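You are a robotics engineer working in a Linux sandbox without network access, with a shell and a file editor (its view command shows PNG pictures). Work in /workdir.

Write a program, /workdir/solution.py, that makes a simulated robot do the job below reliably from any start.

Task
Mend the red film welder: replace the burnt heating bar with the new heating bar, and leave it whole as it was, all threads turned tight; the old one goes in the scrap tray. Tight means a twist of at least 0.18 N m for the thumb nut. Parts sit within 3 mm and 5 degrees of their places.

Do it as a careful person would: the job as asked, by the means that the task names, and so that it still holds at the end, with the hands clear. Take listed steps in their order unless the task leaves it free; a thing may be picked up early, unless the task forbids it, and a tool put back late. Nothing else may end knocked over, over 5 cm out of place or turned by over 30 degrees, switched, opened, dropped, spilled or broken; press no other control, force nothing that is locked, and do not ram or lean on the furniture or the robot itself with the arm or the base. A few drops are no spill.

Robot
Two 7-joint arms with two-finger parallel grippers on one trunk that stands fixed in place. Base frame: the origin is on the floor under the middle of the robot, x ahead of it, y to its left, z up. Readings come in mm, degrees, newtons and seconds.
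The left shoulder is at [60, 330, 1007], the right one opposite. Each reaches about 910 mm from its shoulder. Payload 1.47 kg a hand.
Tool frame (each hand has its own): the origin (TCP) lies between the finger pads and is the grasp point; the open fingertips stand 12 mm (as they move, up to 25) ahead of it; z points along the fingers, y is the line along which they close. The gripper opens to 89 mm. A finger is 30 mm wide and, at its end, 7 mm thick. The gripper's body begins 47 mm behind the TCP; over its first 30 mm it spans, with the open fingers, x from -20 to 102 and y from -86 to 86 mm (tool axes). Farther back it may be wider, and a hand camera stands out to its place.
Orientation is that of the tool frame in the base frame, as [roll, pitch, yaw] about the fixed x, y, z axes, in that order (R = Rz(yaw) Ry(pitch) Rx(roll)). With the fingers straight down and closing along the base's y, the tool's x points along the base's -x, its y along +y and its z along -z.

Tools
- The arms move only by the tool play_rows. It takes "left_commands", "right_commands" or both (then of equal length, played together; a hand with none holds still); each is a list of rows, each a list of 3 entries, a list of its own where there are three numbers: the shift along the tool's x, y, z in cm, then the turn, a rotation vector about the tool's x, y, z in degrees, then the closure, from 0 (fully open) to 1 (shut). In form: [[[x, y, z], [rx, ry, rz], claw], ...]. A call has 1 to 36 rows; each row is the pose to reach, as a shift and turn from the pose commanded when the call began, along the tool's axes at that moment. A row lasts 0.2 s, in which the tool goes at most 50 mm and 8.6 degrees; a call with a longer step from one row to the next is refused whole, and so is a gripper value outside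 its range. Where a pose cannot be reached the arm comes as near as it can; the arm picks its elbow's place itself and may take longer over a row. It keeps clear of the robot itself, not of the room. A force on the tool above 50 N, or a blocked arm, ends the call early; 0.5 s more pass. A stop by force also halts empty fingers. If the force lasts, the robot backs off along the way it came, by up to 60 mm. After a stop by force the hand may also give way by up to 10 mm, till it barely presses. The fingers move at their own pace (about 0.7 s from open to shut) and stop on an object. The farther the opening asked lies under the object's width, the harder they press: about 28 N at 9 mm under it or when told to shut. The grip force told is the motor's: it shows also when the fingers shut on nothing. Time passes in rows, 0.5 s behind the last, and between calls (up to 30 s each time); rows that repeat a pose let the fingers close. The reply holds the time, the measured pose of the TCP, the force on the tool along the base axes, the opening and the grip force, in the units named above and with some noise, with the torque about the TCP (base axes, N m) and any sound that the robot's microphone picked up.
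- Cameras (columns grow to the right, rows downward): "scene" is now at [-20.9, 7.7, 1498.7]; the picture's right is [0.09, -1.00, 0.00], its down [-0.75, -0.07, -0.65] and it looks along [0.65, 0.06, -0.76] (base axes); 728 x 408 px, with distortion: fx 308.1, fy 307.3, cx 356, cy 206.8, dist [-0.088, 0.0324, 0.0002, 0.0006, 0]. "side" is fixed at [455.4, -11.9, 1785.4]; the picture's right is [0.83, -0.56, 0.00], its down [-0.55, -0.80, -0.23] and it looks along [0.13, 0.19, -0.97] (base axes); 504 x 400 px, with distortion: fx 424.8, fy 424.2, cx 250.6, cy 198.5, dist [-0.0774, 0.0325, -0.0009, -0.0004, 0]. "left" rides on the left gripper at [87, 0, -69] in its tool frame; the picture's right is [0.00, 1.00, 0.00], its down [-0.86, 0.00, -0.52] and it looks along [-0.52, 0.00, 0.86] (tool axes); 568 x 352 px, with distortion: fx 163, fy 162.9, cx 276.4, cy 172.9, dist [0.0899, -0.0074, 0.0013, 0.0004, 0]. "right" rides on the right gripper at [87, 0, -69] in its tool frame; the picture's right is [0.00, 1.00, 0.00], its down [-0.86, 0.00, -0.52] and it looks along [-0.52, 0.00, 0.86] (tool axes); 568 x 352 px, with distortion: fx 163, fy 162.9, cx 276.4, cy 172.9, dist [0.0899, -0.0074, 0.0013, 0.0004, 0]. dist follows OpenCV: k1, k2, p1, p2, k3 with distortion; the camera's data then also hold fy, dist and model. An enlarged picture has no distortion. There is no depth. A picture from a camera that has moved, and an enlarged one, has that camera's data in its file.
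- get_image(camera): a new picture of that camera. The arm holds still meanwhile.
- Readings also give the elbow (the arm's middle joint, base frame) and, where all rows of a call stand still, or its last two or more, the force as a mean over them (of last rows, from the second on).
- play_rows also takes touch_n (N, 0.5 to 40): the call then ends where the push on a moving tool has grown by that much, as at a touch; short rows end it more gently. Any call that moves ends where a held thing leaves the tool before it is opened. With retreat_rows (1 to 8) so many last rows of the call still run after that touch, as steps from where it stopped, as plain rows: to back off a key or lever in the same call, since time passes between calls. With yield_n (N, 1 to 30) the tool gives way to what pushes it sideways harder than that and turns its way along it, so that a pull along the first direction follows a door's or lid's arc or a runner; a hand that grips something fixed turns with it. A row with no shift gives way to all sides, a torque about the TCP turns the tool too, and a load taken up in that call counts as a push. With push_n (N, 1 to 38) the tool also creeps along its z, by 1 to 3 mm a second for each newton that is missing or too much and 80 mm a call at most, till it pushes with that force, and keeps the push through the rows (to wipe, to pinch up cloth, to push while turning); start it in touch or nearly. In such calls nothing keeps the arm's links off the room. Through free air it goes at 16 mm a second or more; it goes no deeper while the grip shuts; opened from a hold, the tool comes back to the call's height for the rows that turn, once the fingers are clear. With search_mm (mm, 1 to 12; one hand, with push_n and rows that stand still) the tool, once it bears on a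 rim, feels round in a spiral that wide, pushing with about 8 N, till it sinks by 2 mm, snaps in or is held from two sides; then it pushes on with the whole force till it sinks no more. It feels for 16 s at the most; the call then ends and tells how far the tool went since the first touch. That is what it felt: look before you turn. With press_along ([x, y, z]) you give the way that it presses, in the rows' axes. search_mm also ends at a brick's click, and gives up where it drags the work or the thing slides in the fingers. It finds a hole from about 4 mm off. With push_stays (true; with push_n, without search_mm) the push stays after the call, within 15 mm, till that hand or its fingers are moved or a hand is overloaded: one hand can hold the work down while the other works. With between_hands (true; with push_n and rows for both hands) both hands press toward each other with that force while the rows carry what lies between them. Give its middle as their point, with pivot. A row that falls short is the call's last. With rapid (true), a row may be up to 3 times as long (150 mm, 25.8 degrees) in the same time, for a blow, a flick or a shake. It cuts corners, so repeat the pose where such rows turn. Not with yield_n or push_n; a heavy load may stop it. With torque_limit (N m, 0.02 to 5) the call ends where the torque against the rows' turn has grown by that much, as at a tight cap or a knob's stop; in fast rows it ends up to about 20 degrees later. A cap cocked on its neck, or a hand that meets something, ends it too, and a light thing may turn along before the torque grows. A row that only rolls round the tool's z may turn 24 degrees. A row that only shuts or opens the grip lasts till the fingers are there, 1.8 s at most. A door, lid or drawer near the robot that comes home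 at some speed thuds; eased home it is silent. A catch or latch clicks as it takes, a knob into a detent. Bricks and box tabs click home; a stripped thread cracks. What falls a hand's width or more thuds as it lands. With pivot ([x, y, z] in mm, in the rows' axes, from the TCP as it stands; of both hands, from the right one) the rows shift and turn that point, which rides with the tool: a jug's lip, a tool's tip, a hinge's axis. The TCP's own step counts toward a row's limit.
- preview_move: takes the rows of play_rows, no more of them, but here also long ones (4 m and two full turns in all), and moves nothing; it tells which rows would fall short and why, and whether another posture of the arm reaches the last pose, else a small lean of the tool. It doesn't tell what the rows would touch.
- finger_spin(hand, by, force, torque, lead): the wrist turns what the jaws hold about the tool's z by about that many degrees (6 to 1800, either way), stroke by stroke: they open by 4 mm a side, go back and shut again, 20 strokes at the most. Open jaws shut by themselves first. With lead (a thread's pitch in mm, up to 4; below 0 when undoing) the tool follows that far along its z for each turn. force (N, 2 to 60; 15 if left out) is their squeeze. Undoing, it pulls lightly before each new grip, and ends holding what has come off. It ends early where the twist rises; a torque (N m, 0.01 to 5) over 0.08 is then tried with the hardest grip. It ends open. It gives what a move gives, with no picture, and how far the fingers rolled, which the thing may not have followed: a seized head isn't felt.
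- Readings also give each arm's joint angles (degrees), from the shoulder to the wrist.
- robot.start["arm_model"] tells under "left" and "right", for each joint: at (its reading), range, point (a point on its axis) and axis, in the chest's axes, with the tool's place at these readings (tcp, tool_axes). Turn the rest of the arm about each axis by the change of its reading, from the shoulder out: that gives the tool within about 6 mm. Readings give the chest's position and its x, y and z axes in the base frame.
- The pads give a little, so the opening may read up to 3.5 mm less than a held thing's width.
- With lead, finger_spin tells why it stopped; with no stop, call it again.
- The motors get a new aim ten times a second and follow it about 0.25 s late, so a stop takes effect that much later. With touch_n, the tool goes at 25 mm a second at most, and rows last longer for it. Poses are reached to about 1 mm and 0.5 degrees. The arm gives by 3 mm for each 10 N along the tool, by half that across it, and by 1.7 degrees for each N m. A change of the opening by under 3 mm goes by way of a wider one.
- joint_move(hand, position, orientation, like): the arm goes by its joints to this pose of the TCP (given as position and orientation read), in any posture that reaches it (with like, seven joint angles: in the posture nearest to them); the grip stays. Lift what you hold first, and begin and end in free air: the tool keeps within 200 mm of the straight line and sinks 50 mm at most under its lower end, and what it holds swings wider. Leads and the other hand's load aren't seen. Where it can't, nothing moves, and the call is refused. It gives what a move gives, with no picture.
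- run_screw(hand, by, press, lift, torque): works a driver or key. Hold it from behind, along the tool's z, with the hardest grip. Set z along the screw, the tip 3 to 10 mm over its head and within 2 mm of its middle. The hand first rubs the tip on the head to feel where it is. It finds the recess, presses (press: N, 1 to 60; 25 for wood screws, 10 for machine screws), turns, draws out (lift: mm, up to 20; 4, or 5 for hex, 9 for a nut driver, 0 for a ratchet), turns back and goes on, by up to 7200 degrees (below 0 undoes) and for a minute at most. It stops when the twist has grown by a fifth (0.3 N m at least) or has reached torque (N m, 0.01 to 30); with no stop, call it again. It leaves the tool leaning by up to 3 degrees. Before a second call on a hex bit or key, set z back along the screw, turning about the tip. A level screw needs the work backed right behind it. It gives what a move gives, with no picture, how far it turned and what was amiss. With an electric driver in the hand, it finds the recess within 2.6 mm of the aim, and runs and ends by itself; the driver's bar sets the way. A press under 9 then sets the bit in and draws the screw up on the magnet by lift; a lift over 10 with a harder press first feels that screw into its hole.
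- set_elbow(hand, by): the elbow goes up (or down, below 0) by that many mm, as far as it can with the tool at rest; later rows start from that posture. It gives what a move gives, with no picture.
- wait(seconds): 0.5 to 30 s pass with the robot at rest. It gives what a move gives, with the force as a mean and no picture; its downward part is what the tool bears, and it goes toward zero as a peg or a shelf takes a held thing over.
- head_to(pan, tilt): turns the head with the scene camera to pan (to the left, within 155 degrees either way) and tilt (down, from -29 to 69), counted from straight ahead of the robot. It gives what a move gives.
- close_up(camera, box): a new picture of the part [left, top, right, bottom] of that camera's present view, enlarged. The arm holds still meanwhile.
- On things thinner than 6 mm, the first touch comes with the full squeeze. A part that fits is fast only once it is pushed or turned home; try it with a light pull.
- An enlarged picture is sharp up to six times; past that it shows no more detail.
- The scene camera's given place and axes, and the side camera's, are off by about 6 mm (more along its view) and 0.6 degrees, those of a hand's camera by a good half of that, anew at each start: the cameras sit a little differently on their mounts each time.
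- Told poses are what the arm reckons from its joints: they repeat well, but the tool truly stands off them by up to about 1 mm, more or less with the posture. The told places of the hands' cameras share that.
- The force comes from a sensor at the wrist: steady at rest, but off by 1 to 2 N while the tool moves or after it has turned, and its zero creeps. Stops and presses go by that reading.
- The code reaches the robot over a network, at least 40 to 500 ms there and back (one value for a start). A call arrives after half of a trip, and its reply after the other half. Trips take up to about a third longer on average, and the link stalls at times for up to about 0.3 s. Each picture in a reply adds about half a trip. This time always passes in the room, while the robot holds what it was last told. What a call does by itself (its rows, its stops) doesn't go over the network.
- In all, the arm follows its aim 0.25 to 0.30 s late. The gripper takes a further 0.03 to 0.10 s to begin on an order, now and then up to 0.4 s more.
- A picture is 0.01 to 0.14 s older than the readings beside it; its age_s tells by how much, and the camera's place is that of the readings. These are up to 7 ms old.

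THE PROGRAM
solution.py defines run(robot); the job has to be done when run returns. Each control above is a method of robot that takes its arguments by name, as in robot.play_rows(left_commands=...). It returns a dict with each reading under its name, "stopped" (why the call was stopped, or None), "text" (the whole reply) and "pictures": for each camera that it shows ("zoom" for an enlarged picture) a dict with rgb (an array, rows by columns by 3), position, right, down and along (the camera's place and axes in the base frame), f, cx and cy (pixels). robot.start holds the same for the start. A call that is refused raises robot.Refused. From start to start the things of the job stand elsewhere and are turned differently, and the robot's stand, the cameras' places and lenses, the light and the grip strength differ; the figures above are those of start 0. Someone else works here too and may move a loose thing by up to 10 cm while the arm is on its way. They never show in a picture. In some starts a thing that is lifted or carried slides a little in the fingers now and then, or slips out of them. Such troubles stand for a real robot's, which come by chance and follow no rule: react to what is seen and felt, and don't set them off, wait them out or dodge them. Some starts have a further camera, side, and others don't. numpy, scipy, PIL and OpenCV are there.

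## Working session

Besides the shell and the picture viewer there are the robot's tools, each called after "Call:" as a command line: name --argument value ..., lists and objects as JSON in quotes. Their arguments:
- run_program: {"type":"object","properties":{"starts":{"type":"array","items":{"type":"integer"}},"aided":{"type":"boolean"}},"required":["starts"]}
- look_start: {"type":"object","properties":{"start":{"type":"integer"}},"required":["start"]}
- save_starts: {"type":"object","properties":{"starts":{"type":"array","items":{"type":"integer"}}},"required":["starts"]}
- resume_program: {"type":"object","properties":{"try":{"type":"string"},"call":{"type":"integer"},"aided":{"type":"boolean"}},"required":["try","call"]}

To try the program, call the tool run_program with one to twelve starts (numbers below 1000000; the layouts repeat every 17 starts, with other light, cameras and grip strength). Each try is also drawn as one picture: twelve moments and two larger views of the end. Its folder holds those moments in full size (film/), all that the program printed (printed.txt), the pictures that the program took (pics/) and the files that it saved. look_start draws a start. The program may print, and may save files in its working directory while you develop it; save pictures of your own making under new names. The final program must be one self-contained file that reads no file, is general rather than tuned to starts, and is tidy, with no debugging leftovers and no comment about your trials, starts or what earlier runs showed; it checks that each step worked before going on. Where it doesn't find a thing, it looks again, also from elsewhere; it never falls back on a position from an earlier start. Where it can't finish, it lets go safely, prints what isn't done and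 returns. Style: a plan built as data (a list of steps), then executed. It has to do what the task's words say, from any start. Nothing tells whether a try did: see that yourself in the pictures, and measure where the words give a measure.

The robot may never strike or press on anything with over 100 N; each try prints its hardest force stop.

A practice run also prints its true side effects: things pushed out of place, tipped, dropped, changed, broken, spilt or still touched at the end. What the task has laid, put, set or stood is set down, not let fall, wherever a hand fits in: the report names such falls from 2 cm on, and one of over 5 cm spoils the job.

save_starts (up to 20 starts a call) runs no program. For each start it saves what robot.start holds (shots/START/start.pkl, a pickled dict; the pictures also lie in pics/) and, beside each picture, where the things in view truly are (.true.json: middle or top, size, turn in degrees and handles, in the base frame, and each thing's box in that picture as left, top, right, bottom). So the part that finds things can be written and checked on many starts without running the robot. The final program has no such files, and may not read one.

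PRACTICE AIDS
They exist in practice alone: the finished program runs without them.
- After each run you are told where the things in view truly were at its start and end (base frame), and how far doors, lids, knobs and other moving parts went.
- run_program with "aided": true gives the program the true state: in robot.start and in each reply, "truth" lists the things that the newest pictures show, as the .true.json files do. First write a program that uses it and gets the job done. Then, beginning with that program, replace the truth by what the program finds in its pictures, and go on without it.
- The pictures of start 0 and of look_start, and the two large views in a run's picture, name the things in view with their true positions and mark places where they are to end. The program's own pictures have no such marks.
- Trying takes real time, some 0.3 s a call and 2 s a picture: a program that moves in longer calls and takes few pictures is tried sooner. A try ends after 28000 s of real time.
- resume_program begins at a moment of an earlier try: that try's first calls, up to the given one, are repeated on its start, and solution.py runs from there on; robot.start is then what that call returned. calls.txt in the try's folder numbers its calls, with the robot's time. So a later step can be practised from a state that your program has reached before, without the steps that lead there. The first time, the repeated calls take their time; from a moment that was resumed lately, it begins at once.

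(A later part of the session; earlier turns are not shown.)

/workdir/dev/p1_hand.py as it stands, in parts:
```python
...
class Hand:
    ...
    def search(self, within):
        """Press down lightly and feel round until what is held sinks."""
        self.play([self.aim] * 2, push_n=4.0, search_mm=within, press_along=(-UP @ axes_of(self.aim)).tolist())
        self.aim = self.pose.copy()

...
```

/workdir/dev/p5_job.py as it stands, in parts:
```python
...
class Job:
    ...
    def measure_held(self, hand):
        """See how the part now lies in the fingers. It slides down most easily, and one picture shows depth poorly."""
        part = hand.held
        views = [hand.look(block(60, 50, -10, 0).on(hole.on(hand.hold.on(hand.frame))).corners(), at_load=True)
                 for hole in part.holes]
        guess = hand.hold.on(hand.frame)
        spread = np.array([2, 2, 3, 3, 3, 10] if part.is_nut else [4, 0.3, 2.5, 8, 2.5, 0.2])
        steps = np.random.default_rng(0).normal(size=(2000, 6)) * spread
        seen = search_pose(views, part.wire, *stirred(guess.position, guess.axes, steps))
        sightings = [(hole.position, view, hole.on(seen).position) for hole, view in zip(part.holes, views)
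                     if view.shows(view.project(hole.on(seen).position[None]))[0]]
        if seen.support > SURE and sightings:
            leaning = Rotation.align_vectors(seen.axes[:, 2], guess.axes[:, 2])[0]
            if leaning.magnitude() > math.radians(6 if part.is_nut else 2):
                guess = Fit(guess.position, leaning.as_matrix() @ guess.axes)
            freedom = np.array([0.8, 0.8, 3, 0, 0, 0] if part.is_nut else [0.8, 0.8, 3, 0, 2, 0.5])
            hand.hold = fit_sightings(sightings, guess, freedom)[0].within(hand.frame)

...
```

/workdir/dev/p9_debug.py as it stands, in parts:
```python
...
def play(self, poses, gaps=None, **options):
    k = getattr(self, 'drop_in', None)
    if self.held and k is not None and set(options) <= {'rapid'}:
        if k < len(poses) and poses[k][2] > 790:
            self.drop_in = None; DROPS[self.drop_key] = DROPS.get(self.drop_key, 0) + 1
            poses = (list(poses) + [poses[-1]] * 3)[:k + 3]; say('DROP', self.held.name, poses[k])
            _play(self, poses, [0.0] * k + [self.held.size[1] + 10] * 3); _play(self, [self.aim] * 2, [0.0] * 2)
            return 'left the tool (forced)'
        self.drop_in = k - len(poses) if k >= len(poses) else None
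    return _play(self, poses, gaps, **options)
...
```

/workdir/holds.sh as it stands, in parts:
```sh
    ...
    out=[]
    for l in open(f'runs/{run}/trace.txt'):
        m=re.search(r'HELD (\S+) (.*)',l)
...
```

Call:
run_program --starts '[3,18,19,21,22,23,24,25,26,28,29,33]' --aided true

```text
start 3: the program ran to its end; ended at 1525 s after 679 calls; force stops 0; side effects: none; picture: runs/021_start3/film.png
truly, at the start (base frame, mm): red film welder middle [721.0, 186.0, 785.0], turned -79.0 degrees; new heating bar middle [722.0, -192.0, 754.0], turned -89.0 degrees; bar cover middle [727.0, 156.0, 796.0], turned -79.0 degrees; thumb nut middle [710.0, 250.0, 807.0], turned -79.0 degrees; thumb nut middle [744.0, 63.0, 807.0], turned -79.0 degrees; burnt heating bar middle [727.0, 156.0, 788.0], turned -79.0 degrees; scrap tray top [574.0, 349.0, 744.0], turned -89.0 degrees; film welder arm middle [687.0, 371.0, 962.0], turned to 112.0 degrees (shut 0.0, open 112.0); scrap tray middle [574.0, 349.0, 752.0], turned -89.0 degrees
truly, at the end (base frame, mm): red film welder middle [721.0, 186.0, 785.0], turned -80.0 degrees; new heating bar middle [722.0, -192.0, 754.0], turned -89.0 degrees; bar cover middle [727.0, 156.0, 796.0], turned -80.0 degrees; thumb nut middle [710.0, 250.0, 807.0], turned -79.0 degrees; thumb nut middle [744.0, 63.0, 813.0], turned 8.0 degrees; burnt heating bar middle [727.0, 156.0, 788.0], turned -80.0 degrees; scrap tray top [574.0, 349.0, 744.0], turned -89.0 degrees; film welder arm middle [687.0, 370.0, 962.0], turned to 112.0 degrees (shut 0.0, open 112.0); scrap tray middle [574.0, 349.0, 752.0], turned -89.0 degrees
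truly, parts that move: film welder arm turns from 0 (shut) to 112 (open) degrees: 112 at the start, 112 to 112 on the way, 112 at the end
take off the outer thumb nut: the outer thumb nut slipped out of the fingers
take off the outer thumb nut: the outer thumb nut is not to be seen
take off the outer thumb nut: the outer thumb nut is not to be seen
take off the outer thumb nut: the outer thumb nut is not to be seen
take off the outer thumb nut: the outer thumb nut is not to be seen
take off the outer thumb nut: the outer thumb nut is not to be seen
Not done: take off the outer thumb nut; take off the thumb nut at the hinge; take off the bar cover; put the burnt heating bar in the scrap tray; fit the new heating bar; fit the bar cover; screw on the thumb nut at the hinge; screw on the outer thumb nut; take the hands clear
t=1524

start 18: the program ran to its end; ended at 1521 s after 587 calls; force stops 0; side effects: none; picture: runs/021_start18/film.png
truly, at the start (base frame, mm): red film welder middle [623.0, -5.0, 785.0], turned -97.0 degrees; new heating bar middle [714.0, -244.0, 754.0], turned -88.0 degrees; bar cover middle [619.0, -35.0, 796.0], turned -97.0 degrees; thumb nut middle [631.0, 59.0, 807.0], turned -97.0 degrees; thumb nut middle [607.0, -129.0, 807.0], turned -97.0 degrees; burnt heating bar middle [619.0, -35.0, 788.0], turned -97.0 degrees; scrap tray top [559.0, 296.0, 744.0], turned -88.0 degrees; film welder arm middle [646.0, 181.0, 962.0], turned to 112.0 degrees (shut 0.0, open 112.0); scrap tray middle [559.0, 296.0, 752.0], turned -88.0 degrees
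truly, at the end (base frame, mm): red film welder middle [623.0, -6.0, 785.0], turned -97.0 degrees; new heating bar middle [714.0, -244.0, 754.0], turned -88.0 degrees; bar cover middle [619.0, -35.0, 796.0], turned -97.0 degrees; thumb nut middle [631.0, 59.0, 807.0], turned -97.0 degrees; thumb nut middle [553.0, -176.0, 754.0], turned 178.0 degrees; burnt heating bar middle [619.0, -35.0, 788.0], turned -97.0 degrees; scrap tray top [559.0, 296.0, 744.0], turned -88.0 degrees; scrap tray middle [559.0, 296.0, 752.0], turned -88.0 degrees
truly, parts that move: film welder arm turns from 0 (shut) to 112 (open) degrees: 112 at the start, 112 to 112 on the way, 112 at the end
take off the outer thumb nut: the outer thumb nut slipped out of the fingers
take off the outer thumb nut: the outer thumb nut is not to be seen
take off the outer thumb nut: the outer thumb nut is not to be seen
take off the outer thumb nut: the outer thumb nut is not to be seen
take off the outer thumb nut: the outer thumb nut is not to be seen
take off the outer thumb nut: the outer thumb nut is not to be seen
Not done: take off the outer thumb nut; take off the thumb nut at the hinge; take off the bar cover; put the burnt heating bar in the scrap tray; fit the new heating bar; fit the bar cover; screw on the thumb nut at the hinge; screw on the outer thumb nut; take the hands clear
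t=1521

start 19: the program ran to its end; ended at 641 s after 256 calls; force stops 0; side effects: none; picture: runs/021_start19/film.png
truly, at the start (base frame, mm): red film welder middle [741.0, 171.0, 785.0], turned -76.0 degrees; new heating bar middle [705.0, -103.0, 754.0], turned -92.0 degrees; bar cover middle [748.0, 142.0, 796.0], turned -76.0 degrees; thumb nut middle [726.0, 235.0, 807.0], turned -76.0 degrees; thumb nut middle [770.0, 50.0, 807.0], turned -76.0 degrees; burnt heating bar middle [748.0, 142.0, 788.0], turned -76.0 degrees; scrap tray top [586.0, 445.0, 744.0], turned -92.0 degrees; film welder arm middle [697.0, 354.0, 962.0], turned to 112.0 degrees (shut 0.0, open 112.0); scrap tray middle [586.0, 445.0, 752.0], turned -92.0 degrees; welder repair board middle [684.0, 182.0, 740.0], turned -92.0 degrees
truly, at the end (base frame, mm): red film welder middle [740.0, 171.0, 785.0], turned -77.0 degrees; new heating bar middle [706.0, -107.0, 754.0], turned -93.0 degrees; bar cover middle [747.0, 142.0, 796.0], turned -77.0 degrees; thumb nut middle [725.0, 234.0, 807.0], turned -77.0 degrees; thumb nut middle [679.0, -32.0, 753.0], turned 160.0 degrees; burnt heating bar middle [747.0, 142.0, 788.0], turned -77.0 degrees; scrap tray top [586.0, 445.0, 744.0], turned -92.0 degrees; scrap tray middle [586.0, 445.0, 752.0], turned -92.0 degrees; film welder arm middle [697.0, 354.0, 962.0], turned to 112.0 degrees (shut 0.0, open 112.0)
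truly, parts that move: film welder arm turns from 0 (shut) to 112 (open) degrees: 112 at the start, 112 to 112 on the way, 112 at the end
take off the outer thumb nut: the outer thumb nut slipped out of the fingers
take off the outer thumb nut: the outer thumb nut is out of reach
take off the outer thumb nut: the outer thumb nut is out of reach
take off the outer thumb nut: the outer thumb nut is out of reach
take off the outer thumb nut: the outer thumb nut is out of reach
take off the outer thumb nut: the outer thumb nut is out of reach
Not done: take off the outer thumb nut; take off the thumb nut at the hinge; take off the bar cover; put the burnt heating bar in the scrap tray; fit the new heating bar; fit the bar cover; screw on the thumb nut at the hinge; screw on the outer thumb nut; take the hands clear
t=641

start 21: the program ran to its end; ended at 373 s after 132 calls; force stops 0; side effects: none; picture: runs/021_start21/film.png
truly, at the start (base frame, mm): red film welder middle [701.0, -124.0, 785.0], turned -76.0 degrees; new heating bar middle [812.0, -356.0, 754.0], turned -89.0 degrees; bar cover middle [709.0, -153.0, 796.0], turned -76.0 degrees; thumb nut middle [685.0, -61.0, 807.0], turned -76.0 degrees; thumb nut middle [732.0, -245.0, 807.0], turned -76.0 degrees; burnt heating bar middle [709.0, -153.0, 788.0], turned -76.0 degrees; scrap tray top [666.0, 186.0, 744.0], turned -89.0 degrees; film welder arm middle [655.0, 58.0, 962.0], turned to 112.0 degrees (shut 0.0, open 112.0); scrap tray middle [666.0, 186.0, 752.0], turned -89.0 degrees
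truly, at the end (base frame, mm): red film welder middle [702.0, -124.0, 785.0], turned -76.0 degrees; new heating bar middle [812.0, -356.0, 754.0], turned -89.0 degrees; bar cover middle [638.0, -253.0, 749.0], turned -47.0 degrees; thumb nut middle [752.0, -469.0, 747.0], turned -57.0 degrees; thumb nut middle [704.0, -366.0, 747.0], turned 41.0 degrees; burnt heating bar middle [710.0, -153.0, 788.0], turned -76.0 degrees; scrap tray top [666.0, 186.0, 744.0], turned -89.0 degrees
truly, parts that move: film welder arm turns from 0 (shut) to 112 (open) degrees: 112 at the start, 112 to 112 on the way, 112 at the end
take off the outer thumb nut: the outer thumb nut slipped out of the fingers
take off the bar cover: the bar cover slipped out of the fingers
put the burnt heating bar in the scrap tray: the burnt heating bar is out of reach
put the burnt heating bar in the scrap tray: the burnt heating bar is out of reach
put the burnt heating bar in the scrap tray: the burnt heating bar is out of reach
put the burnt heating bar in the scrap tray: the burnt heating bar is out of reach
put the burnt heating bar in the scrap tray: the burnt heating bar is out of reach
put the burnt heating bar in the scrap tray: the burnt heating bar is out of reach
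Not done: put the burnt heating bar in the scrap tray; fit the new heating bar; fit the bar cover; screw on the thumb nut at the hinge; screw on the outer thumb nut; take the hands clear
t=373

start 22: the program ran to its end; ended at 818 s after 400 calls; force stops 0; side effects: none; picture: runs/021_start22/film.png
truly, at the start (base frame, mm): red film welder middle [720.0, 140.0, 785.0], turned -109.0 degrees; new heating bar middle [709.0, -202.0, 754.0], turned -91.0 degrees; bar cover middle [710.0, 111.0, 796.0], turned -109.0 degrees; thumb nut middle [741.0, 201.0, 807.0], turned -109.0 degrees; thumb nut middle [679.0, 22.0, 807.0], turned -109.0 degrees; burnt heating bar middle [710.0, 111.0, 788.0], turned -109.0 degrees; scrap tray top [587.0, 346.0, 744.0], turned -91.0 degrees; scrap tray middle [587.0, 346.0, 752.0], turned -91.0 degrees; film welder arm middle [782.0, 317.0, 962.0], turned to 112.0 degrees (shut 0.0, open 112.0); welder repair board middle [686.0, 83.0, 740.0], turned -91.0 degrees
truly, at the end (base frame, mm): red film welder middle [720.0, 139.0, 785.0], turned -109.0 degrees; new heating bar middle [711.0, 111.0, 788.0], turned -109.0 degrees; bar cover middle [711.0, 112.0, 796.0], turned -109.0 degrees; thumb nut middle [742.0, 201.0, 813.0], turned -20.0 degrees; thumb nut middle [628.0, -56.0, 747.0], turned -31.0 degrees; burnt heating bar middle [585.0, 346.0, 748.0], turned -92.0 degrees; scrap tray top [587.0, 346.0, 744.0], turned -91.0 degrees; scrap tray middle [587.0, 346.0, 752.0], turned -91.0 degrees
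truly, parts that move: film welder arm turns from 0 (shut) to 112 (open) degrees: 112 at the start, 112 to 112 on the way, 112 at the end
put the burnt heating bar in the scrap tray: the burnt heating bar slipped out of the fingers
fit the new heating bar: the new heating bar slipped out of the fingers
screw on the thumb nut at the hinge: the thumb nut at the hinge slipped out of the fingers
screw on the outer thumb nut: the fingers did not get the outer thumb nut
screw on the outer thumb nut: the fingers did not get the outer thumb nut
screw on the outer thumb nut: the fingers did not get the outer thumb nut
screw on the outer thumb nut: the fingers did not get the outer thumb nut
screw on the outer thumb nut: the fingers did not get the outer thumb nut
screw on the outer thumb nut: the fingers did not get the outer thumb nut
Not done: screw on the outer thumb nut; take the hands clear
t=818

start 23: the program ran to its end; ended at 321 s after 140 calls; force stops 0; side effects: none; picture: runs/021_start23/film.png
truly, at the start (base frame, mm): red film welder middle [720.0, 234.0, 785.0], turned -102.0 degrees; new heating bar middle [727.0, -174.0, 754.0], turned -91.0 degrees; bar cover middle [713.0, 205.0, 796.0], turned -102.0 degrees; thumb nut middle [734.0, 298.0, 807.0], turned -102.0 degrees; thumb nut middle [693.0, 112.0, 807.0], turned -102.0 degrees; burnt heating bar middle [713.0, 205.0, 788.0], turned -102.0 degrees; scrap tray top [598.0, 372.0, 744.0], turned -91.0 degrees; scrap tray middle [598.0, 372.0, 752.0], turned -91.0 degrees; film welder arm middle [760.0, 417.0, 962.0], turned to 112.0 degrees (shut 0.0, open 112.0); welder repair board middle [700.0, 111.0, 740.0], turned -91.0 degrees
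truly, at the end (base frame, mm): red film welder middle [719.0, 234.0, 785.0], turned -102.0 degrees; new heating bar middle [727.0, -174.0, 754.0], turned -91.0 degrees; bar cover middle [714.0, 205.0, 796.0], turned -102.0 degrees; thumb nut middle [727.0, 295.0, 813.0], turned -37.0 degrees; thumb nut middle [662.0, 31.0, 747.0], turned -30.0 degrees; burnt heating bar middle [713.0, 205.0, 788.0], turned -102.0 degrees; scrap tray top [598.0, 372.0, 744.0], turned -91.0 degrees; scrap tray middle [598.0, 372.0, 752.0], turned -91.0 degrees
truly, parts that move: film welder arm turns from 0 (shut) to 112 (open) degrees: 112 at the start, 112 to 112 on the way, 112 at the end
take off the thumb nut at the hinge: the thumb nut at the hinge slipped out of the fingers
take off the thumb nut at the hinge: the fingers met something beside the thumb nut at the hinge
take off the thumb nut at the hinge: the fingers met something beside the thumb nut at the hinge
take off the thumb nut at the hinge: the fingers met something beside the thumb nut at the hinge
take off the thumb nut at the hinge: the fingers met something beside the thumb nut at the hinge
take off the thumb nut at the hinge: the fingers met something beside the thumb nut at the hinge
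Not done: take off the thumb nut at the hinge; take off the bar cover; put the burnt heating bar in the scrap tray; fit the new heating bar; fit the bar cover; screw on the thumb nut at the hinge; screw on the outer thumb nut; take the hands clear
t=321

start 24: the program ran to its end; ended at 563 s after 226 calls; force stops 0; side effects: none; picture: runs/021_start24/film.png
truly, at the start (base frame, mm): red film welder middle [720.0, 126.0, 785.0], turned -89.0 degrees; new heating bar middle [724.0, -229.0, 754.0], turned -90.0 degrees; bar cover middle [720.0, 96.0, 796.0], turned -89.0 degrees; thumb nut middle [719.0, 191.0, 807.0], turned -89.0 degrees; thumb nut middle [722.0, 1.0, 807.0], turned -89.0 degrees; burnt heating bar middle [720.0, 96.0, 788.0], turned -89.0 degrees; scrap tray top [585.0, 315.0, 744.0], turned -90.0 degrees; film welder arm middle [717.0, 314.0, 962.0], turned to 112.0 degrees (shut 0.0, open 112.0); scrap tray middle [585.0, 315.0, 752.0], turned -90.0 degrees; welder repair board middle [692.0, 55.0, 740.0], turned -90.0 degrees
truly, at the end (base frame, mm): red film welder middle [719.0, 126.0, 785.0], turned -89.0 degrees; new heating bar middle [724.0, -229.0, 754.0], turned -90.0 degrees; bar cover middle [599.0, 16.0, 744.0], turned -88.0 degrees; thumb nut middle [589.0, 217.0, 751.0], turned 84.0 degrees; thumb nut middle [686.0, 441.0, 747.0], turned 2.0 degrees; burnt heating bar middle [539.0, 57.0, 744.0], turned -88.0 degrees; scrap tray top [585.0, 315.0, 744.0], turned -90.0 degrees
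truly, parts that move: film welder arm turns from 0 (shut) to 112 (open) degrees: 112 at the start, 112 to 112 on the way, 112 at the end
take off the thumb nut at the hinge: the thumb nut at the hinge slipped out of the fingers
take off the bar cover: the bar cover slipped out of the fingers
put the burnt heating bar in the scrap tray: there is nowhere to set the burnt heating bar down
put the burnt heating bar in the scrap tray: there is nowhere to set the burnt heating bar down
put the burnt heating bar in the scrap tray: there is nowhere to set the burnt heating bar down
put the burnt heating bar in the scrap tray: there is nowhere to set the burnt heating bar down
put the burnt heating bar in the scrap tray: there is nowhere to set the burnt heating bar down
put the burnt heating bar in the scrap tray: there is nowhere to set the burnt heating bar down
Not done: put the burnt heating bar in the scrap tray; fit the new heating bar; fit the bar cover; screw on the thumb nut at the hinge; screw on the outer thumb nut; take the hands clear
t=563

start 25: the program ran to its end; ended at 505 s after 249 calls; force stops 0; side effects: none; picture: runs/021_start25/film.png
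truly, at the start (base frame, mm): red film welder middle [721.0, 182.0, 785.0], turned -94.0 degrees; new heating bar middle [719.0, -177.0, 754.0], turned -88.0 degrees; bar cover middle [718.0, 152.0, 796.0], turned -94.0 degrees; thumb nut middle [726.0, 247.0, 807.0], turned -94.0 degrees; thumb nut middle [711.0, 57.0, 807.0], turned -94.0 degrees; burnt heating bar middle [718.0, 152.0, 788.0], turned -94.0 degrees; scrap tray top [567.0, 363.0, 744.0], turned -88.0 degrees; scrap tray middle [567.0, 363.0, 752.0], turned -88.0 degrees; film welder arm middle [735.0, 369.0, 962.0], turned to 112.0 degrees (shut 0.0, open 112.0); welder repair board middle [680.0, 107.0, 740.0], turned -88.0 degrees
truly, at the end (base frame, mm): red film welder middle [720.0, 182.0, 785.0], turned -95.0 degrees; new heating bar middle [718.0, 152.0, 788.0], turned -95.0 degrees; bar cover middle [718.0, 152.0, 796.0], turned -95.0 degrees; thumb nut middle [541.0, 311.0, 751.0], turned 102.0 degrees; thumb nut middle [650.0, -16.0, 747.0], turned -58.0 degrees; burnt heating bar middle [564.0, 363.0, 748.0], turned 91.0 degrees; scrap tray top [565.0, 363.0, 744.0], turned -89.0 degrees; scrap tray middle [565.0, 363.0, 752.0], turned -89.0 degrees
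truly, parts that move: film welder arm turns from 0 (shut) to 112 (open) degrees: 112 at the start, 112 to 112 on the way, 112 at the end
take off the thumb nut at the hinge: the thumb nut at the hinge slipped out of the fingers
fit the new heating bar: the new heating bar slipped out of the fingers
screw on the thumb nut at the hinge: the thumb nut at the hinge is out of reach
screw on the thumb nut at the hinge: the thumb nut at the hinge is out of reach
screw on the thumb nut at the hinge: the thumb nut at the hinge is out of reach
screw on the thumb nut at the hinge: the thumb nut at the hinge is out of reach
screw on the thumb nut at the hinge: the thumb nut at the hinge is out of reach
screw on the thumb nut at the hinge: the thumb nut at the hinge is out of reach
Not done: screw on the thumb nut at the hinge; screw on the outer thumb nut; take the hands clear
t=505

start 26: the program ran to its end; ended at 1959 s after 636 calls; force stops 0; side effects: none; picture: runs/021_start26/film.png
truly, at the start (base frame, mm): red film welder middle [467.0, -360.0, 785.0], turned -136.0 degrees; new heating bar middle [409.0, -613.0, 754.0], turned -133.0 degrees; bar cover middle [445.0, -381.0, 796.0], turned -136.0 degrees; thumb nut middle [514.0, -315.0, 807.0], turned -136.0 degrees; thumb nut middle [377.0, -446.0, 807.0], turned -136.0 degrees; burnt heating bar middle [445.0, -381.0, 788.0], turned -136.0 degrees; scrap tray top [706.0, -370.0, 744.0], turned 48.0 degrees; film welder arm middle [603.0, -230.0, 962.0], turned to 112.0 degrees (shut 0.0, open 112.0); welder repair board middle [579.0, -383.0, 740.0], turned -133.0 degrees
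truly, at the end (base frame, mm): red film welder middle [467.0, -360.0, 785.0], turned -136.0 degrees; new heating bar middle [445.0, -380.0, 788.0], turned -136.0 degrees; bar cover middle [538.0, -614.0, 744.0], turned -132.0 degrees; thumb nut middle [523.0, -403.0, 747.0], turned -32.0 degrees; thumb nut middle [448.0, -486.0, 747.0], turned 42.0 degrees; burnt heating bar middle [704.0, -369.0, 748.0], turned -133.0 degrees; scrap tray top [706.0, -370.0, 744.0], turned 48.0 degrees; film welder arm middle [603.0, -230.0, 962.0], turned to 112.0 degrees (shut 0.0, open 112.0); welder repair board middle [580.0, -383.0, 740.0], turned -133.0 degrees
truly, parts that move: film welder arm turns from 0 (shut) to 112 (open) degrees: 112 at the start, 112 to 112 on the way, 112 at the end
take off the outer thumb nut: the outer thumb nut slipped out of the fingers
take off the thumb nut at the hinge: the thumb nut at the hinge slipped out of the fingers
take off the bar cover: the bar cover slipped out of the fingers
put the burnt heating bar in the scrap tray: the burnt heating bar slipped out of the fingers
put the burnt heating bar in the scrap tray: the burnt heating bar is not to be seen
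put the burnt heating bar in the scrap tray: the burnt heating bar is not to be seen
put the burnt heating bar in the scrap tray: the burnt heating bar is not to be seen
fit the bar cover: the bar cover is out of reach
fit the bar cover: the bar cover is out of reach
fit the bar cover: the bar cover is out of reach
fit the bar cover: the bar cover is out of reach
fit the bar cover: the bar cover is out of reach
fit the bar cover: the bar cover is out of reach
Not done: fit the bar cover; screw on the thumb nut at the hinge; screw on the outer thumb nut; take the hands clear
t=1959

start 28: the program ran to its end; ended at 860 s after 346 calls; force stops 0; side effects: none; picture: runs/021_start28/film.png
truly, at the start (base frame, mm): red film welder middle [735.0, 152.0, 785.0], turned -93.0 degrees; new heating bar middle [731.0, -149.0, 754.0], turned -89.0 degrees; bar cover middle [733.0, 122.0, 796.0], turned -93.0 degrees; thumb nut middle [738.0, 217.0, 807.0], turned -93.0 degrees; thumb nut middle [729.0, 27.0, 807.0], turned -93.0 degrees; burnt heating bar middle [733.0, 122.0, 788.0], turned -93.0 degrees; scrap tray top [620.0, 263.0, 744.0], turned 94.0 degrees; film welder arm middle [745.0, 339.0, 962.0], turned to 112.0 degrees (shut 0.0, open 112.0)
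truly, at the end (base frame, mm): red film welder middle [735.0, 151.0, 785.0], turned -93.0 degrees; new heating bar middle [734.0, 121.0, 788.0], turned -93.0 degrees; bar cover middle [734.0, 121.0, 796.0], turned -93.0 degrees; thumb nut middle [593.0, 329.0, 752.0], turned -151.0 degrees; thumb nut middle [639.0, 55.0, 747.0], turned -24.0 degrees; burnt heating bar middle [618.0, 264.0, 748.0], turned -87.0 degrees; scrap tray top [620.0, 263.0, 744.0], turned 94.0 degrees
truly, parts that move: film welder arm turns from 0 (shut) to 112 (open) degrees: 112 at the start, 112 to 112 on the way, 112 at the end
take off the outer thumb nut: the outer thumb nut slipped out of the fingers
take off the thumb nut at the hinge: the thumb nut at the hinge slipped out of the fingers
take off the bar cover: the bar cover slipped out of the fingers
put the burnt heating bar in the scrap tray: the burnt heating bar slipped out of the fingers
fit the new heating bar: the new heating bar slipped out of the fingers
screw on the thumb nut at the hinge: the thumb nut at the hinge slipped out of the fingers
screw on the thumb nut at the hinge: the thumb nut at the hinge is out of reach
screw on the thumb nut at the hinge: the thumb nut at the hinge is out of reach
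screw on the thumb nut at the hinge: the thumb nut at the hinge is out of reach
screw on the thumb nut at the hinge: the thumb nut at the hinge is out of reach
screw on the thumb nut at the hinge: the thumb nut at the hinge is out of reach
Not done: screw on the thumb nut at the hinge; screw on the outer thumb nut; take the hands clear
t=860

start 29: the program ran to its end; ended at 962 s after 378 calls; force stops 0; side effects: none; picture: runs/021_start29/film.png
truly, at the start (base frame, mm): red film welder middle [681.0, 67.0, 785.0], turned -87.0 degrees; new heating bar middle [701.0, -273.0, 754.0], turned -92.0 degrees; bar cover middle [682.0, 37.0, 796.0], turned -87.0 degrees; thumb nut middle [677.0, 132.0, 807.0], turned -87.0 degrees; thumb nut middle [688.0, -57.0, 807.0], turned -87.0 degrees; burnt heating bar middle [682.0, 37.0, 788.0], turned -87.0 degrees; scrap tray top [582.0, 275.0, 744.0], turned -92.0 degrees; film welder arm middle [670.0, 255.0, 962.0], turned to 112.0 degrees (shut 0.0, open 112.0); scrap tray middle [582.0, 275.0, 752.0], turned -92.0 degrees; welder repair board middle [679.0, 12.0, 740.0], turned -92.0 degrees
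truly, at the end (base frame, mm): red film welder middle [681.0, 68.0, 785.0], turned -86.0 degrees; new heating bar middle [701.0, -273.0, 754.0], turned -92.0 degrees; bar cover middle [549.0, -64.0, 744.0], turned -89.0 degrees; thumb nut middle [546.0, 112.0, 747.0], turned -97.0 degrees; thumb nut middle [618.0, -134.0, 747.0], turned 67.0 degrees; burnt heating bar middle [612.0, 92.0, 761.0], turned -96.0 degrees; scrap tray top [582.0, 275.0, 744.0], turned -92.0 degrees; film welder arm middle [670.0, 255.0, 962.0], turned to 112.0 degrees (shut 0.0, open 112.0)
truly, parts that move: film welder arm turns from 0 (shut) to 112 (open) degrees: 112 at the start, 112 to 112 on the way, 112 at the end
take off the outer thumb nut: the outer thumb nut slipped out of the fingers
take off the thumb nut at the hinge: the thumb nut at the hinge slipped out of the fingers
take off the thumb nut at the hinge: the thumb nut at the hinge is not to be seen
take off the bar cover: the bar cover slipped out of the fingers
put the burnt heating bar in the scrap tray: the burnt heating bar slipped out of the fingers
put the burnt heating bar in the scrap tray: the burnt heating bar is out of reach
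put the burnt heating bar in the scrap tray: the burnt heating bar is out of reach
put the burnt heating bar in the scrap tray: the burnt heating bar is out of reach
put the burnt heating bar in the scrap tray: the burnt heating bar is out of reach
put the burnt heating bar in the scrap tray: the burnt heating bar is out of reach
Not done: put the burnt heating bar in the scrap tray; fit the new heating bar; fit the bar cover; screw on the thumb nut at the hinge; screw on the outer thumb nut; take the hands clear
t=962

start 33: the program ran to its end; ended at 2201 s after 868 calls; force stops 0; side effects: none; picture: runs/021_start33/film.png
truly, at the start (base frame, mm): red film welder middle [723.0, 156.0, 785.0], turned -86.0 degrees; new heating bar middle [723.0, -256.0, 754.0], turned -91.0 degrees; bar cover middle [725.0, 126.0, 796.0], turned -86.0 degrees; thumb nut middle [719.0, 221.0, 807.0], turned -86.0 degrees; thumb nut middle [732.0, 32.0, 807.0], turned -86.0 degrees; burnt heating bar middle [725.0, 126.0, 788.0], turned -86.0 degrees; scrap tray top [593.0, 291.0, 744.0], turned -91.0 degrees; film welder arm middle [710.0, 344.0, 962.0], turned to 112.0 degrees (shut 0.0, open 112.0); scrap tray middle [593.0, 291.0, 752.0], turned -91.0 degrees
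truly, at the end (base frame, mm): red film welder middle [723.0, 156.0, 785.0], turned -86.0 degrees; new heating bar middle [725.0, 127.0, 788.0], turned -86.0 degrees; bar cover middle [724.0, 127.0, 796.0], turned -86.0 degrees; thumb nut middle [556.0, -185.0, 752.0], turned 5.0 degrees; thumb nut middle [682.0, -53.0, 747.0], turned 0.0 degrees; burnt heating bar middle [590.0, 293.0, 748.0], turned -91.0 degrees; scrap tray top [593.0, 291.0, 744.0], turned -91.0 degrees; film welder arm middle [710.0, 344.0, 962.0], turned to 112.0 degrees (shut 0.0, open 112.0)
truly, parts that move: film welder arm turns from 0 (shut) to 112 (open) degrees: 112 at the start, 112 to 112 on the way, 112 at the end
take off the outer thumb nut: the outer thumb nut slipped out of the fingers
take off the bar cover: the bar cover slipped out of the fingers
fit the new heating bar: the new heating bar slipped out of the fingers
fit the bar cover: the bar cover slipped out of the fingers
screw on the thumb nut at the hinge: the thumb nut at the hinge slipped out of the fingers
screw on the thumb nut at the hinge: the thumb nut at the hinge is not to be seen
screw on the thumb nut at the hinge: the thumb nut at the hinge is not to be seen
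screw on the thumb nut at the hinge: the thumb nut at the hinge is not to be seen
screw on the thumb nut at the hinge: the thumb nut at the hinge is not to be seen
screw on the thumb nut at the hinge: the thumb nut at the hinge is not to be seen
Not done: screw on the thumb nut at the hinge; screw on the outer thumb nut; take the hands clear
t=2201
```

```bash
cd /workdir; cat > drops.sh <<'E'
#!/bin/sh
# drops.sh RUNS... : each fall and what was found
cd /workdir; python3 - "$@" <<'X'
import sys,re
short=lambda s:re.sub(r'thumb nut at the hinge|outer thumb nut','nut',s).replace(' heating bar','').replace('bar cover','cover')
for run in sys.argv[1:]:
    last=None;n=0;sup=[]
    for l in open(f'runs/{run}/trace.txt'):
        if 'search_pose' in l: sup.append(re.search(r'#(\d+)',l)[1]+':'+re.search(r' s([\d.]+)/',l)[1][1:])
        if '> refind [' in l: sup=[]
        if 'DROP' in l: last=None;drop='D'+str([int(float(x)) for x in re.search(r'\[(.*)\]',l)[1].split()[:3]])
        if 'held thing' in l or 'left the tool' in l and 'STOP' in l: last=None;drop='SLIP'
        if 'FOUND' in l:
            s=re.sub(r'\s+',' ',short(l.split('FOUND')[1])).replace('.0','').strip()
            if s!=last: print(run[-7:].replace('tart',''),drop if last is None and 'drop' in dir() else '-',s,' '.join(sup[:4]),'n%d'%len(sup))
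            last=s
X
E
chmod +x drops.sh; ./drops.sh $(cd runs; ls -d 021_*)
```

```text
s18 D[617, -177, 871] nut lost [ 619.6 -186.2 851. ] y17 t0 true ([553, -176, 754], 178, 90) 24:.46 25:.51 26:.37 27:.44 n16
s19 D[740, 60, 877] nut bench [682.3 292.4 793.4] y-78 t85 true ([725, 234, 807], -77, 0) 23:.49 24:.51 25:.49 26:.37 n14
s19 - nut bench [684.8 291.9 786.3] y-79 t85 true ([725, 234, 807], -77, 0) 53:.48 54:.55 55:.53 56:.47 n10
s21 D[737, -270, 872] nut bench [ 705.1 -364.7 743.2] y42 t1 true ([704, -366, 747], 41, 180) 23:.65 n1
s21 D[688, -278, 866] cover bench [ 638.7 -251.8 748.6] y-47 t6 true ([638, -253, 749], -47, 174) 31:.80 n1
s22 D[577, 272, 881] burnt bench [591.5 250.3 769. ] y-158 t0 true ([591, 252, 769], -157, 0) 30:.32 31:.31 32:.33 33:.36 n9
s22 D[709, -225, 843] new bench [ 710. -203.2 754. ] y-91 t0 true ([709, -204, 754], -91, 0) 64:.76 n1
s22 D[698, 462, 866] nut bench [699.8 465.6 747. ] y59 t0 true ([699, 466, 747], -31, 0) 77:.61 n1
s23 D[722, 269, 873] nut bench [726.7 294.8 813.2] y-57 t57 true ([727, 295, 813], -37, 58) 25:.64 n1
s24 D[579, 233, 874] nut bench [588.4 218.4 751. ] y-34 t0 true ([589, 218, 751], 86, 0) 24:.61 n1
s24 D[600, 14, 805] cover bench [598.2 16.8 742.7] y-88 t4 true ([599, 16, 744], -88, 0) 30:.67 n1
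s25 D[568, 324, 869] nut bench [542.7 311.3 746.7] y42 t1 true ([542, 311, 751], 102, 180) 25:.65 n1
s25 D[601, -74, 868] new bench [605.4 -97.5 758.6] y-82 t1 true ([603, -98, 754], -81, 1) 49:.76 n1
s26 D[386, -447, 874] nut bench [ 448.7 -485.8 747. ] y131 t0 true ([448, -486, 747], 42, 0) 24:.59 25:.41 26:.54 27:.43 n5
s26 D[528, -418, 867] nut bench [ 524.5 -403.2 747. ] y-93 t0 true ([523, -403, 747], -32, 0) 36:.65 n1
s26 D[523, -575, 866] cover bench [ 922.6 -268.9 746. ] y-133 t86 true ([538, -614, 744], -132, 0) 42:.43 43:.32 44:.24 45:.47 n15
s26 D[624, -371, 889] burnt lost [ 646.9 -370.1 872.5] y156 t0 true ([621, -355, 775], 171, 169) 74:.59 75:.32 76:.32 77:.38 n16
s26 - burnt bench [ 622.1 -355.1 774.3] y171 t10 true ([621, -355, 775], 171, 169) 166:.60 n1
s28 D[618, 55, 866] nut bench [634.4 51.8 747. ] y-114 t0 true ([634, 52, 747], -24, 0) 23:.75 n1
s28 D[739, 216, 874] nut welder [739.9 216.2 813. ] y24 t0 true ([739, 216, 813], -96, 0) 25:.60 n1
s28 D[734, 120, 857] cover welder [735. 120.9 796. ] y-93 t0 true ([734, 121, 796], -93, 0) 30:.69 n1
s28 D[589, 242, 886] burnt bench [596. 239.2 769. ] y-25 t0 true ([595, 240, 769], -25, 0) 38:.29 39:.31 40:.39 41:.47 n5
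s28 D[630, 80, 866] new bench [651.7 33.1 757.2] y-88 t7 true ([651, 33, 757], -88, 173) 56:.65 n1
s28 D[594, 324, 872] nut bench [593.9 328.4 752.4] y29 t11 true ([593, 329, 752], -151, 14) 70:.66 n1
s29 D[683, -64, 874] nut bench [ 617.6 -132.5 743.1] y96 t1 true ([618, -134, 747], 67, 180) 23:.39 24:.46 25:.41 26:.47 n5
s29 D[540, 153, 874] nut lost [531.3 203.4 854.6] y31 t0 true ([546, 112, 747], -97, 180) 45:.55 46:.47 47:.46 48:.47 n16
s29 - nut bench [546.4 112.4 742.6] y113 t2 true ([546, 112, 747], -97, 180) 76:.63 n1
s29 D[552, -59, 835] cover bench [548.5 -62.3 743.3] y-89 t3 true ([549, -64, 744], -89, 0) 82:.67 n1
s29 D[627, 111, 863] burnt bench [552. 270.3 775.4] y-93 t66 true ([612, 92, 761], -96, 9) 88:.48 89:.53 90:.32 91:.30 n7
s29 - burnt bench [545.6 263. 762. ] y-91 t66 true ([612, 92, 761], -96, 9) 103:.56 104:.39 105:.30 106:.47 n5
_s3 D[742, 62, 878] nut lost [744.6 63. 853.3] y10 t0 true ([744, 63, 813], 8, 0) 20:.54 24:.54 25:.39 26:.43 n17
s33 D[730, 31, 877] nut welder [732.7 32.5 813. ] y33 t0 true ([731, 32, 813], 3, 0) 19:.68 n1
s33 D[643, 30, 866] cover bench [638. 38.1 744.1] y-87 t3 true ([637, 37, 744], -87, 0) 29:.70 n1
s33 D[678, -177, 814] new bench [ 693.4 -205.2 754. ] y-91 t0 true ([693, -207, 754], -91, 0) 49:.68 n1
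s33 D[677, 110, 877] cover bench [666.7 101.9 781.2] y-65 t16 true ([666, 101, 781], -65, 17) 61:.64 n1
s33 D[577, -105, 867] nut lost [603.9 -49.8 850. ] y-66 t0 true ([682, -53, 747], 0, 0) 71:.48 72:.41 73:.44 74:.36 n16
```

```bash
cd /workdir; ls; wc -l dev/*.py; cat build.sh; ls runs | tail -30
```

```text
__pycache__
build.sh
dev
dev_bak_1015
drops.sh
holds.sh
mocks.sh
pics
py
resume.sh
runs
shots
slips.sh
solution.py
start0
tab.py
tr.sh
v
    44 dev/base.py
    22 dev/e1.py
     8 dev/ed.py
     2 dev/h_drops.py
    28 dev/lib.py
    99 dev/mock.py
    13 dev/mont.py
    14 dev/old_p3.py
   154 dev/p0_head.py
   267 dev/p1_hand.py
   507 dev/p2_vision.py
   183 dev/p3_parts.py
   252 dev/p4_bench.py
   678 dev/p5_job.py
   179 dev/p9_debug.py
    17 dev/t_bar.py
    44 dev/t_geo.py
    35 dev/t_nut.py
    22 dev/t_survey.py
    12 dev/util.py
  2580 total
#!/bin/sh
cd /workdir && cat dev/p0_head.py dev/p1_hand.py dev/p2_vision.py dev/p3_parts.py dev/p4_bench.py dev/p5_job.py "$@" > solution.py && python3 -m py_compile solution.py && wc -l solution.py
016_start2
016_start6
016_start9
017_start10
017_start11
017_start12
017_start14
017_start15
017_start16
017_start2
017_start3
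017_start4
017_start5
017_start7
017_start8
018_start7
019_start7
020_start12
021_start18
021_start19
021_start21
021_start22
021_start23
021_start24
021_start25
021_start26
021_start28
021_start29
021_start3
021_start33
```

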